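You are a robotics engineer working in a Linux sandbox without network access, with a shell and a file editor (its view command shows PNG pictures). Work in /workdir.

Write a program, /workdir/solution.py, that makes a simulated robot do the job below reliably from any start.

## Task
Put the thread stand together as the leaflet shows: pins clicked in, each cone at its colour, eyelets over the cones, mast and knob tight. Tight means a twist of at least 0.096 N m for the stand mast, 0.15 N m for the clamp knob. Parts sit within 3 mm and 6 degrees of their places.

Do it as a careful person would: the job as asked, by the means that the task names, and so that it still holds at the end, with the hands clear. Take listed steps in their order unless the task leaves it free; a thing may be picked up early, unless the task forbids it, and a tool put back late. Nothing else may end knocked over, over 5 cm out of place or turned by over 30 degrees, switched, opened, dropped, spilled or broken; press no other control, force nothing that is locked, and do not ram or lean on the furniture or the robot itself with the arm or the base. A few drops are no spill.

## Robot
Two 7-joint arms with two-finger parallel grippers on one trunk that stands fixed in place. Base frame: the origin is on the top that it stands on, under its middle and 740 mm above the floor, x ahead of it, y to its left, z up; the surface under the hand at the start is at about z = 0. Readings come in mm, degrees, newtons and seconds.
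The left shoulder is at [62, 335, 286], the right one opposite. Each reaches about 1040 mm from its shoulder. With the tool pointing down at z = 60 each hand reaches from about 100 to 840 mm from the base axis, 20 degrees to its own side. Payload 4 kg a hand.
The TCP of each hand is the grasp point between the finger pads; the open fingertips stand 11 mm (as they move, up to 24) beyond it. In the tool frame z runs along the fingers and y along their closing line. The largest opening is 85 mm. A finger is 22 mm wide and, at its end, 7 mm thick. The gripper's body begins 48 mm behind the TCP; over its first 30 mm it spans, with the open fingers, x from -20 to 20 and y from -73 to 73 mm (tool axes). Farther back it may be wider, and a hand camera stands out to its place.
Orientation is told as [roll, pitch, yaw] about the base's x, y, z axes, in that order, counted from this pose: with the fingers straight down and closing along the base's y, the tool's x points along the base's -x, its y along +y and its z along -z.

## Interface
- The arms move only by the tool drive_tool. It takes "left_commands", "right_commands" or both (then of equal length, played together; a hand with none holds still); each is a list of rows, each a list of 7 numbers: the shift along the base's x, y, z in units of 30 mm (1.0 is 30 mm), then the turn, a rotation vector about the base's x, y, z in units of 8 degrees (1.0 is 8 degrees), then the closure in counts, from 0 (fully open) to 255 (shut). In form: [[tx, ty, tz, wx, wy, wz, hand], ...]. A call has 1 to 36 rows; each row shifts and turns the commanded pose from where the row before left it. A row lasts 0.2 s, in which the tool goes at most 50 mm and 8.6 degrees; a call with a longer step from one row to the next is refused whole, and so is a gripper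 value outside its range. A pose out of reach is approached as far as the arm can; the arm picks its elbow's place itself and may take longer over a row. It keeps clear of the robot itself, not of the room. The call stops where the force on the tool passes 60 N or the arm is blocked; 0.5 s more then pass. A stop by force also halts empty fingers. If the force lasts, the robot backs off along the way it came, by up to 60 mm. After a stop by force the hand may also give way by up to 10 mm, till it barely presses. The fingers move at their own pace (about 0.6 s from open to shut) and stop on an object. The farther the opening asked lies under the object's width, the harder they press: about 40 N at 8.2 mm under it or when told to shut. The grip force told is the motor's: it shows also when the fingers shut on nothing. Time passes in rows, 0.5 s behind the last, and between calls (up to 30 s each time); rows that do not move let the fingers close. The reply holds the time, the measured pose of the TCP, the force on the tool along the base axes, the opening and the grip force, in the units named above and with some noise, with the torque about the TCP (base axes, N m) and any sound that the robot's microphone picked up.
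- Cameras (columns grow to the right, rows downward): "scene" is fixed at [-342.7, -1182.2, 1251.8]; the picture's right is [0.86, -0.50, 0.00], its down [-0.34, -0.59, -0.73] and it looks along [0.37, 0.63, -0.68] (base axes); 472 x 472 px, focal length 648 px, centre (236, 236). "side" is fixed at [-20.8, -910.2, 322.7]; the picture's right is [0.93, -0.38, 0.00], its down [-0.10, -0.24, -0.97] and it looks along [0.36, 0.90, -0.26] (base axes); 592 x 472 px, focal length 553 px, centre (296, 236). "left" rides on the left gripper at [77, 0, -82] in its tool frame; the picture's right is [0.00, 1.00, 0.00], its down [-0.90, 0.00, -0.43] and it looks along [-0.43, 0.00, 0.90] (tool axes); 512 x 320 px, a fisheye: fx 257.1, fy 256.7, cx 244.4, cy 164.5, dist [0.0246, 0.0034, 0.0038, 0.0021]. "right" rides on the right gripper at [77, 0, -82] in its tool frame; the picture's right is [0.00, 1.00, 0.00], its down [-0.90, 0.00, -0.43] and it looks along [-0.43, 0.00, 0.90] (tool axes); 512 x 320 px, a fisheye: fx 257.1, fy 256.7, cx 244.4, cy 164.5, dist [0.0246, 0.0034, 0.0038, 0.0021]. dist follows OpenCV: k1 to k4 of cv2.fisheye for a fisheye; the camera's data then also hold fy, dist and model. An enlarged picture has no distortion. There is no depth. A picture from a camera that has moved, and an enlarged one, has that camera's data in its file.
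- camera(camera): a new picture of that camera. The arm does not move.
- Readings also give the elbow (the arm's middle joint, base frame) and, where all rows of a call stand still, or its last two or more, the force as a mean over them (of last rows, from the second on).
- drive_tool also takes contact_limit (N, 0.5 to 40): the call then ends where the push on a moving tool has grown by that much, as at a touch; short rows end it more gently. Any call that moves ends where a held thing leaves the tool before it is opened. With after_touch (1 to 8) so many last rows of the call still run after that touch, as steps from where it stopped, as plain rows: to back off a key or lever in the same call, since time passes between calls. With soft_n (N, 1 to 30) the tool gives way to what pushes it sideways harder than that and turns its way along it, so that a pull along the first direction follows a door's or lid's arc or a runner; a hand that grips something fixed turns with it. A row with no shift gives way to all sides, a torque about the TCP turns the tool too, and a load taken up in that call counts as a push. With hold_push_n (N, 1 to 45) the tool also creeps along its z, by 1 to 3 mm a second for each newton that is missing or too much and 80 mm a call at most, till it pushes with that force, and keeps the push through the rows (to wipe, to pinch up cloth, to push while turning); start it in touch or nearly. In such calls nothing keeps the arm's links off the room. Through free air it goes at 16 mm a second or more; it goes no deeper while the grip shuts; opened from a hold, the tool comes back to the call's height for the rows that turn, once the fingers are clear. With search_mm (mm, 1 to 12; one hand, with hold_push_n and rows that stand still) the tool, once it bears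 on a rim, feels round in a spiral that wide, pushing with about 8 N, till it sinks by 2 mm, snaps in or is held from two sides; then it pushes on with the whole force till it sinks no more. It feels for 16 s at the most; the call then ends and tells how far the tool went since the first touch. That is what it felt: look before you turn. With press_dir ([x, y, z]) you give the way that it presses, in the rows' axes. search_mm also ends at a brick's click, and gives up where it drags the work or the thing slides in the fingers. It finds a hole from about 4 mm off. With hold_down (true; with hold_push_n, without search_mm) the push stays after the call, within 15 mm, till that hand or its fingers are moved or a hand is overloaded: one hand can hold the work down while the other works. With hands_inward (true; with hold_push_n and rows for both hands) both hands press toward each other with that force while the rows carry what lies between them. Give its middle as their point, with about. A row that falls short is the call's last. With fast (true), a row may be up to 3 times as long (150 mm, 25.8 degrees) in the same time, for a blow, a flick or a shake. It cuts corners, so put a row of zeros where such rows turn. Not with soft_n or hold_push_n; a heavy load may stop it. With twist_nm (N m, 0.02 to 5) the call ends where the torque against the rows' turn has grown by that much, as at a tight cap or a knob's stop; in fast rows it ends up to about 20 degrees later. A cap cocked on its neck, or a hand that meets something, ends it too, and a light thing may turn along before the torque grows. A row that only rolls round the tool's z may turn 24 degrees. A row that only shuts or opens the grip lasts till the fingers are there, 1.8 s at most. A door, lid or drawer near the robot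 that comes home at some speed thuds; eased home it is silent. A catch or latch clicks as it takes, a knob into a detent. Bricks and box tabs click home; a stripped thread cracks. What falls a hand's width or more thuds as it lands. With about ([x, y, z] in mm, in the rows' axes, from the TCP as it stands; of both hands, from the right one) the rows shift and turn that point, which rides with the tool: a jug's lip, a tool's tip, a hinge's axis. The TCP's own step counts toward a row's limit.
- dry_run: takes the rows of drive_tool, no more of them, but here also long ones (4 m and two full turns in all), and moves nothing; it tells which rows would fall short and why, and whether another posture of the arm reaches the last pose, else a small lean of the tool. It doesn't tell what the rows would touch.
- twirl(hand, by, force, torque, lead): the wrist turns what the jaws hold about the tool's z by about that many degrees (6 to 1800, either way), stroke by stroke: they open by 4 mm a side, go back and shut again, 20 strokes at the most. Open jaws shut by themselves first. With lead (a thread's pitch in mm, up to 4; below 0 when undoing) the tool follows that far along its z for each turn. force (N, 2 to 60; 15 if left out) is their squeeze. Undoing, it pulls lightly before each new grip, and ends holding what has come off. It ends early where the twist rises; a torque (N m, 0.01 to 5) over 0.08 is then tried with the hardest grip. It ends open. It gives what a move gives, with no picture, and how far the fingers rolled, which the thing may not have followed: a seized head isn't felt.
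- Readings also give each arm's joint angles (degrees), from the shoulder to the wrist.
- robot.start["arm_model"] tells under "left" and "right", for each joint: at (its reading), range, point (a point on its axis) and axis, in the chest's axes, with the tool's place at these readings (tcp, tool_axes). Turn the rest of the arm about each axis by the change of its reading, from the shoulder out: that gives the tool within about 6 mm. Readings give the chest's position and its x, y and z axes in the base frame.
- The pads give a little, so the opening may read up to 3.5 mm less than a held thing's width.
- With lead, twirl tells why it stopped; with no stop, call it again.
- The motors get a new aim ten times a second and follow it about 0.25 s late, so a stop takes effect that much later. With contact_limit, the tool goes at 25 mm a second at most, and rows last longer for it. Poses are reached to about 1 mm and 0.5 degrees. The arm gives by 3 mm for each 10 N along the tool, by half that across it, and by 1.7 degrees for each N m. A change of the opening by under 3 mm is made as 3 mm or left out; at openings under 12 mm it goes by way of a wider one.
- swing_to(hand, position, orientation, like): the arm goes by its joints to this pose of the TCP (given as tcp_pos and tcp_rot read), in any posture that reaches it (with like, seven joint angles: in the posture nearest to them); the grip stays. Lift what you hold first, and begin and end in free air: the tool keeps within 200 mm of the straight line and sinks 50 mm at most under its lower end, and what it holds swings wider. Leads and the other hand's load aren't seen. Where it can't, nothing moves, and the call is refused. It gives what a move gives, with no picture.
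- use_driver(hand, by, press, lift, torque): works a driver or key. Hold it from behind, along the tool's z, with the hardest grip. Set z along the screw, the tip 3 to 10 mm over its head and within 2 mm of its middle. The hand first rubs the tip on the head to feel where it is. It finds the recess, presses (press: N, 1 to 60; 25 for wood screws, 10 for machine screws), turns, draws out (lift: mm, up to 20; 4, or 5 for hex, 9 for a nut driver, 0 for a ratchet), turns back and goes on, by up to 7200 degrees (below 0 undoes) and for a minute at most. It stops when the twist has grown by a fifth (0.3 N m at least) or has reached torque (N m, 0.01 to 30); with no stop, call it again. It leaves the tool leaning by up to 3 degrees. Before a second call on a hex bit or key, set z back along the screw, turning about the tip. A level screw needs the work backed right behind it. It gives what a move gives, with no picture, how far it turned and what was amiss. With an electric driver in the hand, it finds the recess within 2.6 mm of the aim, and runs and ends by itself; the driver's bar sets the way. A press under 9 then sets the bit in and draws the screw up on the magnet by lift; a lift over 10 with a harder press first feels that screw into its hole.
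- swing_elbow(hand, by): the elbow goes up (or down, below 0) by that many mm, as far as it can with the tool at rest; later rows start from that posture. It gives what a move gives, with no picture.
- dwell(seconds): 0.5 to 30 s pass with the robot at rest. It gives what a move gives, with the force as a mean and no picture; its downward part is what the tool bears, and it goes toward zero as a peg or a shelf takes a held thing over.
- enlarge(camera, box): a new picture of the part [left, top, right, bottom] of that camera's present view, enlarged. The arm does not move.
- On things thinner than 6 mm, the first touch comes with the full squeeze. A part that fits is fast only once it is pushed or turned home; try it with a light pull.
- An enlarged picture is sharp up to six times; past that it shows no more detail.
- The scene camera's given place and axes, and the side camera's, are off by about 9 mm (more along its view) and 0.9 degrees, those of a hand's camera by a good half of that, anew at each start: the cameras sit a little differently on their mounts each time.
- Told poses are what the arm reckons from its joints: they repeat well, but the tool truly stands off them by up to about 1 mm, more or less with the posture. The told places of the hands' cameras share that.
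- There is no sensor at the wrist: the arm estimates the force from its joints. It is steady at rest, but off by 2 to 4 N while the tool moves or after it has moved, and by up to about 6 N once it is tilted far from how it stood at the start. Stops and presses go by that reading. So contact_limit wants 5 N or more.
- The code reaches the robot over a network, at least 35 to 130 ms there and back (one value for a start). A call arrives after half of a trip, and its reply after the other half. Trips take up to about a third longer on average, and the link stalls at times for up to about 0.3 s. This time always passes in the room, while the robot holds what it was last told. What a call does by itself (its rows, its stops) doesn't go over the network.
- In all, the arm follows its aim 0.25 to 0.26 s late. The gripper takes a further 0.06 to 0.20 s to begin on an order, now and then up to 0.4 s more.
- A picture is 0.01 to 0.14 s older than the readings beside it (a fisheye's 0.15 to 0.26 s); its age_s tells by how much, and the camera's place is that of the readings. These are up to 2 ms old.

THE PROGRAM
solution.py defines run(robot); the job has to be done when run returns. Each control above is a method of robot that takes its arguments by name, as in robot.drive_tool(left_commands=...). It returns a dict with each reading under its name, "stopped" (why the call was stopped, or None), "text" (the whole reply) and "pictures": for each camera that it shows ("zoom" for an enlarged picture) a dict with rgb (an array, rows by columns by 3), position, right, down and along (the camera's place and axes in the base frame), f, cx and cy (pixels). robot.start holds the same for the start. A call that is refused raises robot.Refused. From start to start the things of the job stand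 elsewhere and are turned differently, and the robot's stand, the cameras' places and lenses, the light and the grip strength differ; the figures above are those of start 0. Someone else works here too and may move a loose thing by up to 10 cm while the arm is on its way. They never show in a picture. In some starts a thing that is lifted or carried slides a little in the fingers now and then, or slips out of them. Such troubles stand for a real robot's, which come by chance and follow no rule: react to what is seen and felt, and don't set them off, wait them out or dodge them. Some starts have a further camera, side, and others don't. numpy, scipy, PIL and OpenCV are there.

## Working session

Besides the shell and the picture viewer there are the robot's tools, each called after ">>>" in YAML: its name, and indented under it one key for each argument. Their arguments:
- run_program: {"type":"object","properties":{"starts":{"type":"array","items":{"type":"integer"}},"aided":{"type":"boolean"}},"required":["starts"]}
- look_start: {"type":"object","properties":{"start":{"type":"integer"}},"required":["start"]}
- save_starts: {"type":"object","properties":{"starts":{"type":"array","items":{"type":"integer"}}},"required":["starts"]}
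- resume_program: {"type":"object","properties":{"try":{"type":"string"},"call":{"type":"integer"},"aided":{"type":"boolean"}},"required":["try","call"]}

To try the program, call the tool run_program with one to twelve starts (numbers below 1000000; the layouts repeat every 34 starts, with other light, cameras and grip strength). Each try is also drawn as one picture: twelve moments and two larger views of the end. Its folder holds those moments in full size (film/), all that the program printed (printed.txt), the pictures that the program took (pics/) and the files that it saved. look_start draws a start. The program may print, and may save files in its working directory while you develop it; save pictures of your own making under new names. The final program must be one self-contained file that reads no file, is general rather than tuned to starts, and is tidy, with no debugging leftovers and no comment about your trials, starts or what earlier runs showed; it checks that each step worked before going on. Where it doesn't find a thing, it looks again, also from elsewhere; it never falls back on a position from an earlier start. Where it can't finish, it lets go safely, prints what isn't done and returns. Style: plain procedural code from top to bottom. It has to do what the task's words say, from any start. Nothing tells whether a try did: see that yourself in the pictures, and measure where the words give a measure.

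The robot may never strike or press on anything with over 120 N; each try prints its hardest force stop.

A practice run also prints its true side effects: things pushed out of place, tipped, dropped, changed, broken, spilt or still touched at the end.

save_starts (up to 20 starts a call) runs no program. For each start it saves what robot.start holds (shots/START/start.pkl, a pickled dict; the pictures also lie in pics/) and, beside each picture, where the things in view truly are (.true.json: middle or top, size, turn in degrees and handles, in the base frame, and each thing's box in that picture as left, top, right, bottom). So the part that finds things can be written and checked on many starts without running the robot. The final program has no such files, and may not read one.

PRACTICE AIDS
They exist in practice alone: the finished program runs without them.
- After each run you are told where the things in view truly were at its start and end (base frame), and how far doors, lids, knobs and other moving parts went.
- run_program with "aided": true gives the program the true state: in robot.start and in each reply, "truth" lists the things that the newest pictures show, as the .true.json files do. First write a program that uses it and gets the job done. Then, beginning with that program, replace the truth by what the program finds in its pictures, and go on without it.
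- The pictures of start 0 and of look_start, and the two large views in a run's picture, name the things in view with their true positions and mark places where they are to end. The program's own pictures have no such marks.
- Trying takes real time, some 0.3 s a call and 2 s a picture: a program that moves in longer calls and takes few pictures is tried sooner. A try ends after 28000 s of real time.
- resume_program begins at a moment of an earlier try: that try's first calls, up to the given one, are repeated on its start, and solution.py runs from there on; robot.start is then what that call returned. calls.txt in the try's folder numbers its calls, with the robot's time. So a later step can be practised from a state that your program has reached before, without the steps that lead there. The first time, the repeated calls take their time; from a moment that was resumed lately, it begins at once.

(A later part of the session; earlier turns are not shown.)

View /workdir/tmp/m.png

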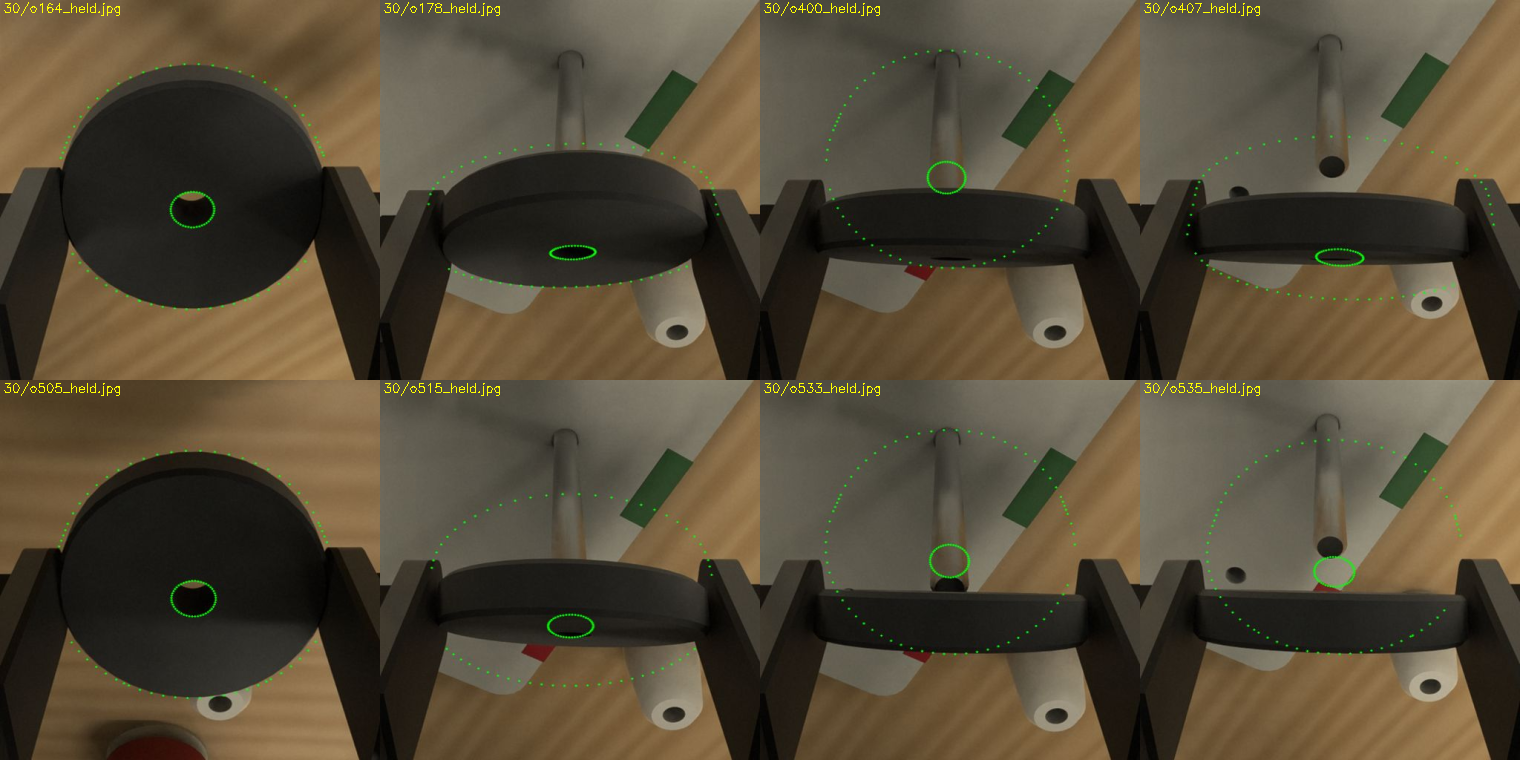

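```bash
cd /workdir && ls && wc -l src/* && cat build.sh
```

```text
__pycache__
build.sh
dev
pics
runs
shots
solution.py
src
src_ctx4
start0
tmp
   14 src/00_head.py
  116 src/10_motion.py
   49 src/20_camera.py
  184 src/30_fit.py
  109 src/35_shapes.py
   31 src/40_calibrate.py
  159 src/45_table.py
  179 src/50_space.py
   84 src/55_moves.py
  227 src/60_search.py
   38 src/65_grip.py
  134 src/68_plan.py
  131 src/70_handle.py
  263 src/80_steps.py
 1718 total
#!/bin/bash
# build.sh [dev extra files...]: without arguments the final program
cd /workdir; cat src/*.py "$@" > solution.py; python3 -m py_compile solution.py && wc -l solution.py
```

```bash
cd /workdir && cat src/00_head.py src/10_motion.py src/20_camera.py src/30_fit.py
```

```text
import contextlib
import itertools
import math

import cv2
import numpy as np
from scipy.optimize import least_squares
from scipy.spatial import cKDTree
from scipy.spatial.transform import Rotation

HANDS = ("left", "right")
DOWN = np.diag([-1.0, 1.0, -1.0])
UP = np.array([0.0, 0.0, 1.0])
UPPER_ARM, FOREARM, WRIST = 421.0, 314.0, 309.5


class Mishap(Exception):
    """A step did not go as planned."""


def unit(v):
    return v / np.linalg.norm(v, axis=-1, keepdims=True)


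def wrap(angle):
    return (angle + 180.0) % 360.0 - 180.0


def heading(v):
    return math.degrees(math.atan2(v[1], v[0]))


def turn(vector):
    """Rotation matrix of a rotation vector given in degrees."""
    return cv2.Rodrigues(np.radians(np.asarray(vector, float)))[0]


def upright(x, y, z=0.0, yaw=0.0):
    """A pose: a place and the axes there."""
    return np.array([x, y, z], float), turn([0, 0, yaw])


def into(pose, points):
    return (points - pose[0]) @ pose[1]


def out_of(pose, points):
    return points @ pose[1].T + pose[0]


def joined(outer, inner):
    return out_of(outer, inner[0]), outer[1] @ inner[1]


def relative(outer, pose):
    return into(outer, pose[0]), outer[1].T @ pose[1]


def shifted(pose, shift):
    return pose[0] + shift, pose[1]


def tool_axes(yaw, pitch=0.0, roll=0.0):
    return turn([0, 0, yaw]) @ turn([0, pitch, 0]) @ turn([roll, 0, 0]) @ DOWN


def tool_angles(axes):
    """Yaw, pitch and roll of the tool's axes."""
    axes = axes @ DOWN
    return heading(axes[:, 0]), -math.degrees(math.asin(np.clip(axes[2, 0], -1, 1))), heading(axes[2, :0:-1])


def call(job, control, **arguments):
    try:
        reply = getattr(job["robot"], control)(**arguments)
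    except job["robot"].Refused as refusal:
        raise Mishap(f"{control} was refused: {refusal}") from refusal
    if "left_tcp_pos" in reply:
        job["now"] = reply
    job["heard"] += " ".join(line for line in reply["text"].splitlines() if line.startswith("heard"))
    return reply


def tool_pose(job, hand):
    roll, pitch, yaw = job["now"][hand + "_tcp_rot"]
    return np.array(job["now"][hand + "_tcp_pos"], float), tool_axes(yaw, pitch, roll)


def aimed_pose(job, hand):
    """Where the next rows start from: the last pose asked for, or after a stop the measured one."""
    return job["aim"][hand] or tool_pose(job, hand)


def rows_for(job, hand, poses, step=40.0):
    """Rows that lead the tool through the poses in straight pieces."""
    rows = []
    for (place, axes), (next_place, next_axes) in zip([aimed_pose(job, hand), *poses], poses):
        shift = next_place - place
        twist = Rotation.from_matrix(next_axes @ axes.T).as_rotvec(degrees=True)
        count = max(1, math.ceil(max(np.linalg.norm(shift) / step, np.linalg.norm(twist) / 8.0)))
        rows += [[*(shift / 30.0 / count).tolist(), *(twist / 8.0 / count).tolist(), job["closure"][hand]]] * count
    return rows


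def drive(job, hand, poses, still=0, step=40.0, **options):
    """Lead the tool through the poses, then stand for some rows."""
    rows = rows_for(job, hand, poses, step) + [[0.0] * 6 + [job["closure"][hand]]] * still
    goal = poses[-1] if poses else aimed_pose(job, hand)
    for first in range(0, len(rows), 36):
        reply = call(job, "drive_tool", **{hand + "_commands": rows[first:first + 36]}, **options)
        if reply["stopped"] or "out of reach" in reply["text"]:
            break
    job["aim"][hand] = None if reply["stopped"] or "out of reach" in reply["text"] else goal
    return reply


def within_reach(job, hand, poses):
    """Whether the robot itself expects to get through the poses."""
    rows = np.array(rows_for(job, hand, poses))
    rows = [[*part[:, :6].sum(axis=0).tolist(), job["closure"][hand]] for part in np.array_split(rows, min(len(rows), 36))]
    return f"{hand} hand would fall short" not in call(job, "dry_run", **{hand + "_commands": rows})


def closure_for(opening):
    return float(np.interp(opening, [0.0, 7.9, 18.0, 25.2, 85.2], [255.0, 230.0, 200.0, 180.0, 0.0]))


def set_opening(job, hand, opening):
    job["closure"][hand] = closure_for(opening)
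    return drive(job, hand, [], still=4)


def told_place(picture):
    return np.array(picture["position"], float), np.stack([picture["right"], picture["down"], picture["along"]], axis=1)


def camera_of(picture, mount):
    """The picture's camera, corrected by how it truly sits on its mount."""
    axes = told_place(picture)[1]
    return {"place": picture["position"] + axes @ mount[:3], "axes": axes @ turn(mount[3:]),
            "focus": np.array([picture["f"], picture.get("fy", picture["f"])]),
            "centre": np.array([picture["cx"], picture["cy"]]) - 0.5, "dist": picture.get("dist")}


def project(camera, points):
    seen = (points - camera["place"]) @ camera["axes"]
    if camera["dist"] is None:
        scale = 1.0 / np.maximum(seen[..., 2], 1e-6)
    else:
        aside = np.maximum(np.hypot(seen[..., 0], seen[..., 1]), 1e-9)
        angle = np.minimum(np.arctan2(aside, seen[..., 2]), 1.6)
        scale = angle * np.polyval([*camera["dist"][::-1], 1.0], angle ** 2) / aside
    return seen[..., :2] * scale[..., None] * camera["focus"] + camera["centre"]


def hand_camera(job, hand, pose=None):
    """The hand's camera with the tool at a pose, or where it is now, without taking a picture."""
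    pose = pose or tool_pose(job, hand)
    picture = job["lens"][hand]
    camera = camera_of(picture, job["mount"][hand])
    return dict(camera, place=out_of(pose, into(picture["tool"], camera["place"])),
                axes=pose[1] @ picture["tool"][1].T @ camera["axes"])


def take_picture(job, hand, points=None, margin=0.0):
    """A picture from the hand: its whole view, or enlarged to show the points with a margin in mm."""
    if points is None:
        picture = call(job, "camera", camera=hand)["pictures"][hand]
    else:
        camera = hand_camera(job, hand)
        points = np.atleast_2d(points)
        pixels = project(camera, points)
        reach = margin * camera["focus"][0] / np.linalg.norm(points - camera["place"], axis=1)[:, None]
        low = np.clip((pixels - reach).min(axis=0), [30, 0], [420, 280])
        high = np.clip((pixels + reach).max(axis=0), low + 40, [460, 320])
        picture = call(job, "enlarge", camera=hand, box=[int(v) for v in (*low, *high)])["pictures"]["zoom"]
    lens = job["lens"].get(hand)
    tool = joined(told_place(picture), relative(told_place(lens), lens["tool"])) if lens else tool_pose(job, hand)
    return dict(picture, hand=hand, tool=tool, opening=job["now"][hand + "_opening"])


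def circle(centre, radius, count=48, start=0.0, span=360.0):
    """Points and tangents of a level circle or arc."""
    angle = np.radians(start + span * (np.arange(count) + 0.5) / count)
    outward = np.stack([np.cos(angle), np.sin(angle), 0 * angle], axis=1)
    return np.hstack([np.asarray(centre, float) + radius * outward, np.cross(UP, outward)])


def line(start, end, spacing):
    start, end = np.array(start, float), np.array(end, float)
    count = max(1, round(np.linalg.norm(end - start) / spacing))
    points = start + (end - start) * (np.arange(count)[:, None] + 0.5) / count
    return np.hstack([points, np.tile(unit(end - start), (count, 1))])


def hidden_by_part(profile, points, eye, margin):
    """Which points (in the part's frame) lie behind a turned part as seen from the eye."""
    radii, heights = np.array(profile, float).T
    levels = np.linspace(heights[0] + 0.2, heights[-1] - 0.2, 50)
    rays = eye - points
    share = (levels - points[:, 2:]) / np.where(np.abs(rays[:, 2:]) < 1e-6, 1e-6, rays[:, 2:])
    aside = np.linalg.norm(points[:, None, :2] + share[..., None] * rays[:, None, :2], axis=2)
    return ((share > 0) & (share < 1) & (aside < np.interp(levels, heights, radii) + margin)).any(axis=1)


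def hidden_by_box(low, high, points, eye):
    rays = np.where(np.abs(eye - points) < 1e-6, 1e-6, eye - points)
    a, b = (np.array(low) - points) / rays, (np.array(high) - points) / rays
    return np.maximum(np.minimum(a, b).max(axis=1), 0.0) < np.minimum(np.maximum(a, b).min(axis=1), 1.0)


def fingertip(opening):
    """How far the fingertips stand beyond the TCP at an opening."""
    return math.sqrt(57.5 ** 2 - (opening / 2.0 - 5.5) ** 2) - 33.0


def gripper_boxes(opening):
    """The fingers, their links and the body as boxes in the tool's frame."""
    half, tip = min(opening, 85.0) / 2.0, fingertip(min(opening, 85.0))
    fingers = [([-11, half, tip - 40], [11, half + 13.5, tip]), ([-19, half + 2, -66], [19, half + 34, tip - 40]),
               ([-19, 20, -92], [19, 66 + half / 4.5, -62])]
    fingers = [box for low, high in fingers for box in ((low, high), ([low[0], -high[1], low[2]], [high[0], -low[1], high[2]]))]
    return np.array(fingers + [([-20, -42, -100], [20, 42, -48])], float)


def hidden_by_fingers(picture, points, eye):
    points, eye = into(picture["tool"], points), into(picture["tool"], eye)
    return np.any([hidden_by_box(low - [1.5, 0.8, 1.5], high + [1.5, 0.8, 1.5], points, eye)
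                   for low, high in gripper_boxes(picture["opening"])], axis=0)


def turned_outline(shape, eye):
    """Edges that a turned part shows to an eye, both in the part's frame: its silhouette and its rings."""
    profile = np.array([(0.0, shape["profile"][0][1]), *shape["profile"], (0.0, shape["profile"][-1][1])], float)
    steps = np.diff(profile, axis=0)
    normals = unit(np.stack([steps[:, 1], -steps[:, 0]], axis=1))
    limit = (normals[:, 0] * profile[:-1, 0] + normals[:, 1] * (profile[:-1, 1] - eye[2]))
    lean = normals[:, 0] * math.hypot(eye[0], eye[1])
    edges = [circle([0, 0, z], r) for r, z in shape["rings"]]
    for k in range(1, len(steps)):
        if tuple(profile[k]) not in shape["rings"]:
            rim = circle([0, 0, profile[k, 1]], profile[k, 0], 64)
            toward = np.cos(np.arctan2(rim[:, 1], rim[:, 0]) - math.atan2(eye[1], eye[0]))
            edges.append(rim[(lean[k - 1] * toward > limit[k - 1]) != (lean[k] * toward > limit[k])])
        if abs(limit[k]) < abs(lean[k]):
            for side in (-1, 1):
                outward = turn([0, 0, heading(eye) + side * math.degrees(math.acos(limit[k] / lean[k]))])[:, 0]
                edges.append(line(*[r * outward + z * UP for r, z in profile[k:k + 2]], 2.0))
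    edges = np.vstack(edges)
    return edges[~hidden_by_part(shape["profile"], edges[:, :3], eye, -0.25)]


def visible_edges(picture, camera, shape, pose, screens):
    """The shape's edges (in its own frame) that show in the picture; screens are other turned parts."""
    edges = shape["edges"] if "edges" in shape else turned_outline(shape, into(pose, camera["place"]))
    for kind, foot in shape.get("bears", ()):
        edges = np.vstack([edges, turned_outline(SHAPES[kind], into(pose, camera["place"]) - foot)[::2] + [*foot, 0, 0, 0]])
    points = out_of(pose, edges[:, :3])
    pixels = project(camera, points)
    keep = (pixels > 6).all(axis=1) & (pixels < np.array(picture["rgb"].shape[1::-1]) - 7).all(axis=1)
    keep &= ~hidden_by_fingers(picture, points, camera["place"])
    for other, where in screens:
        keep &= ~hidden_by_part(other["profile"], into(where, points), into(where, camera["place"]), 1.5)
    return edges[keep]


def edge_pixels(camera, edges, pose):
    pixels = project(camera, out_of(pose, edges[:, :3]))
    along = unit(project(camera, out_of(pose, edges[:, :3] + 0.1 * edges[:, 3:])) - pixels + 1e-9)
    return pixels, along[:, ::-1] * [1, -1]


def sample(image, pixels):
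    flat = pixels.reshape(-1, pixels.shape[-2], 2).astype(np.float32)
    values = [cv2.remap(image, flat[k:k + 30000], None, cv2.INTER_LINEAR, borderMode=cv2.BORDER_REPLICATE)
              for k in range(0, len(flat), 30000)]
    return np.concatenate(values).reshape(pixels.shape[:-1] + image.shape[2:])


def slopes(picture, blur):
    """Slopes of brightness and two colour differences along the picture's axes, relative to the brightness."""
    blur, known = round(2.0 * blur) / 2.0, picture.setdefault("slopes", {})
    if blur not in known:
        rgb = cv2.GaussianBlur(picture["rgb"].astype(np.float32), (0, 0), blur)
        mixed = rgb @ np.float32([[0.33, -1.0, -0.5], [0.34, 0.0, 1.0], [0.33, 1.0, -0.5]])
        level = cv2.blur(cv2.blur(mixed[..., 0], (61, 61)), (61, 61))[..., None] + 15.0
        known[blur] = [cv2.Sobel(mixed, cv2.CV_32F, dx, 1 - dx) * (blur / 3.2) / level for dx in (1, 0)]
    return known[blur]


def contrast(slope, pixels, normals):
    """Size of the step across the normals at the pixels."""
    return np.linalg.norm(sample(slope[0], pixels) * normals[..., :1] + sample(slope[1], pixels) * normals[..., 1:], axis=-1)


def nearest_edges(slope, pixels, normals, reach):
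    """Offset along each normal to the best edge within reach, and that edge's contrast."""
    offsets = np.linspace(-reach, reach, int(4 * reach) + 1)
    across = pixels[:, None] + offsets[:, None] * normals[:, None]
    strength = np.mean([contrast(slope, across + k * normals[:, None, ::-1] * [1, -1], normals[:, None])
                        for k in (-1.5, 0.0, 1.5)], axis=0)
    peak = (strength[:, 1:-1] >= strength[:, :-2]) & (strength[:, 1:-1] >= strength[:, 2:])
    best = 1 + (np.sqrt(strength[:, 1:-1]) * peak * np.exp(-(offsets[1:-1] / reach) ** 2)).argmax(axis=1)
    before, at, after = (strength[np.arange(len(best)), best + k] for k in (-1, 0, 1))
    fine = np.clip(0.5 * (before - after) / np.minimum(before - 2 * at + after, -1e-9), -0.5, 0.5)
    return offsets[best] + fine * (offsets[1] - offsets[0]), at * peak.any(axis=1)


def nudged(pose, change):
    """The pose shifted by change[:3] and turned about its origin by change[3:]."""
    return pose[0] + change[:3], turn(change[3:]) @ pose[1]


def about(axis, point, pose):
    """The freedom of a pose to turn round an axis through a point."""
    return np.r_[np.radians(np.cross(axis, pose[0] - point)), axis]


def search_pose(job, pictures, shape, pose, freedoms, grids, screens=()):
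    """The pose on a grid of changes along the freedoms at which the shape's edges show best."""
    changes = np.stack(np.meshgrid(*grids), axis=-1).reshape(-1, len(grids)) @ freedoms
    turns = Rotation.from_rotvec(changes[:, 3:], degrees=True).as_matrix()
    score = np.zeros(len(changes))
    for picture in pictures:
        camera = camera_of(picture, job["mount"][picture["hand"]])
        edges = visible_edges(picture, camera, shape, pose, screens)
        edges = edges[::1 + len(edges) // 250]
        if len(edges) < 8:
            continue
        scale = camera["focus"][0] / np.linalg.norm(pose[0] - camera["place"])
        slope = slopes(picture, max(1.0, 0.4 * scale * (grids[0][1] - grids[0][0])))
        points = (edges[:, :3] @ pose[1].T) @ turns.transpose(0, 2, 1) + (pose[0] + changes[:, None, :3])
        strength = contrast(slope, project(camera, points), edge_pixels(camera, edges, pose)[1])
        score += np.tanh(strength / 0.15).sum(axis=1)
    return nudged(pose, changes[score.argmax()])


def refine_pose(job, pictures, shape, pose, freedoms, screens=(), reach=2.0):
    """Fit the shape's edges to the pictures. Gives the pose and the share of the edges that were met."""
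    views = [(p, camera_of(p, job["mount"][p["hand"]]), slopes(p, 1.0)) for p in pictures]
    share = 0.0
    for narrowing in (1.0, 0.7, 0.5, 0.35, 0.25, 0.25):
        rows, misses, weights, met = [], [], [], []
        for picture, camera, slope in views:
            edges = visible_edges(picture, camera, shape, pose, screens)
            if len(edges) < 8:
                continue
            pixels, normals = edge_pixels(camera, edges, pose)
            scale = camera["focus"][0] / np.linalg.norm(pose[0] - camera["place"])
            window = max(2.5, reach * narrowing * scale)
            offset, strength = nearest_edges(slope, pixels, normals, window)
            moved = [project(camera, out_of(nudged(pose, 0.1 * way), edges[:, :3])) - pixels for way in freedoms]
            rows.append(10.0 * (np.array(moved) * normals).sum(axis=2).T)
            misses.append(offset)
            weights.append(np.tanh(strength / 0.1) ** 2 / (1.0 + (offset / (0.4 * window)) ** 2))
            met.append((np.abs(offset) < max(1.2, 0.3 * scale)) & (strength > 0.04))
        if not rows:
            return pose, 0.0
        rows, misses, weights = np.vstack(rows), np.concatenate(misses), np.concatenate(weights)
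        weighted = rows.T * weights
        step = np.linalg.solve(weighted @ rows + 0.5 * np.eye(len(freedoms)), weighted @ misses)
        pose, share = nudged(pose, step @ freedoms), float(np.concatenate(met).mean())
    return pose, share
```

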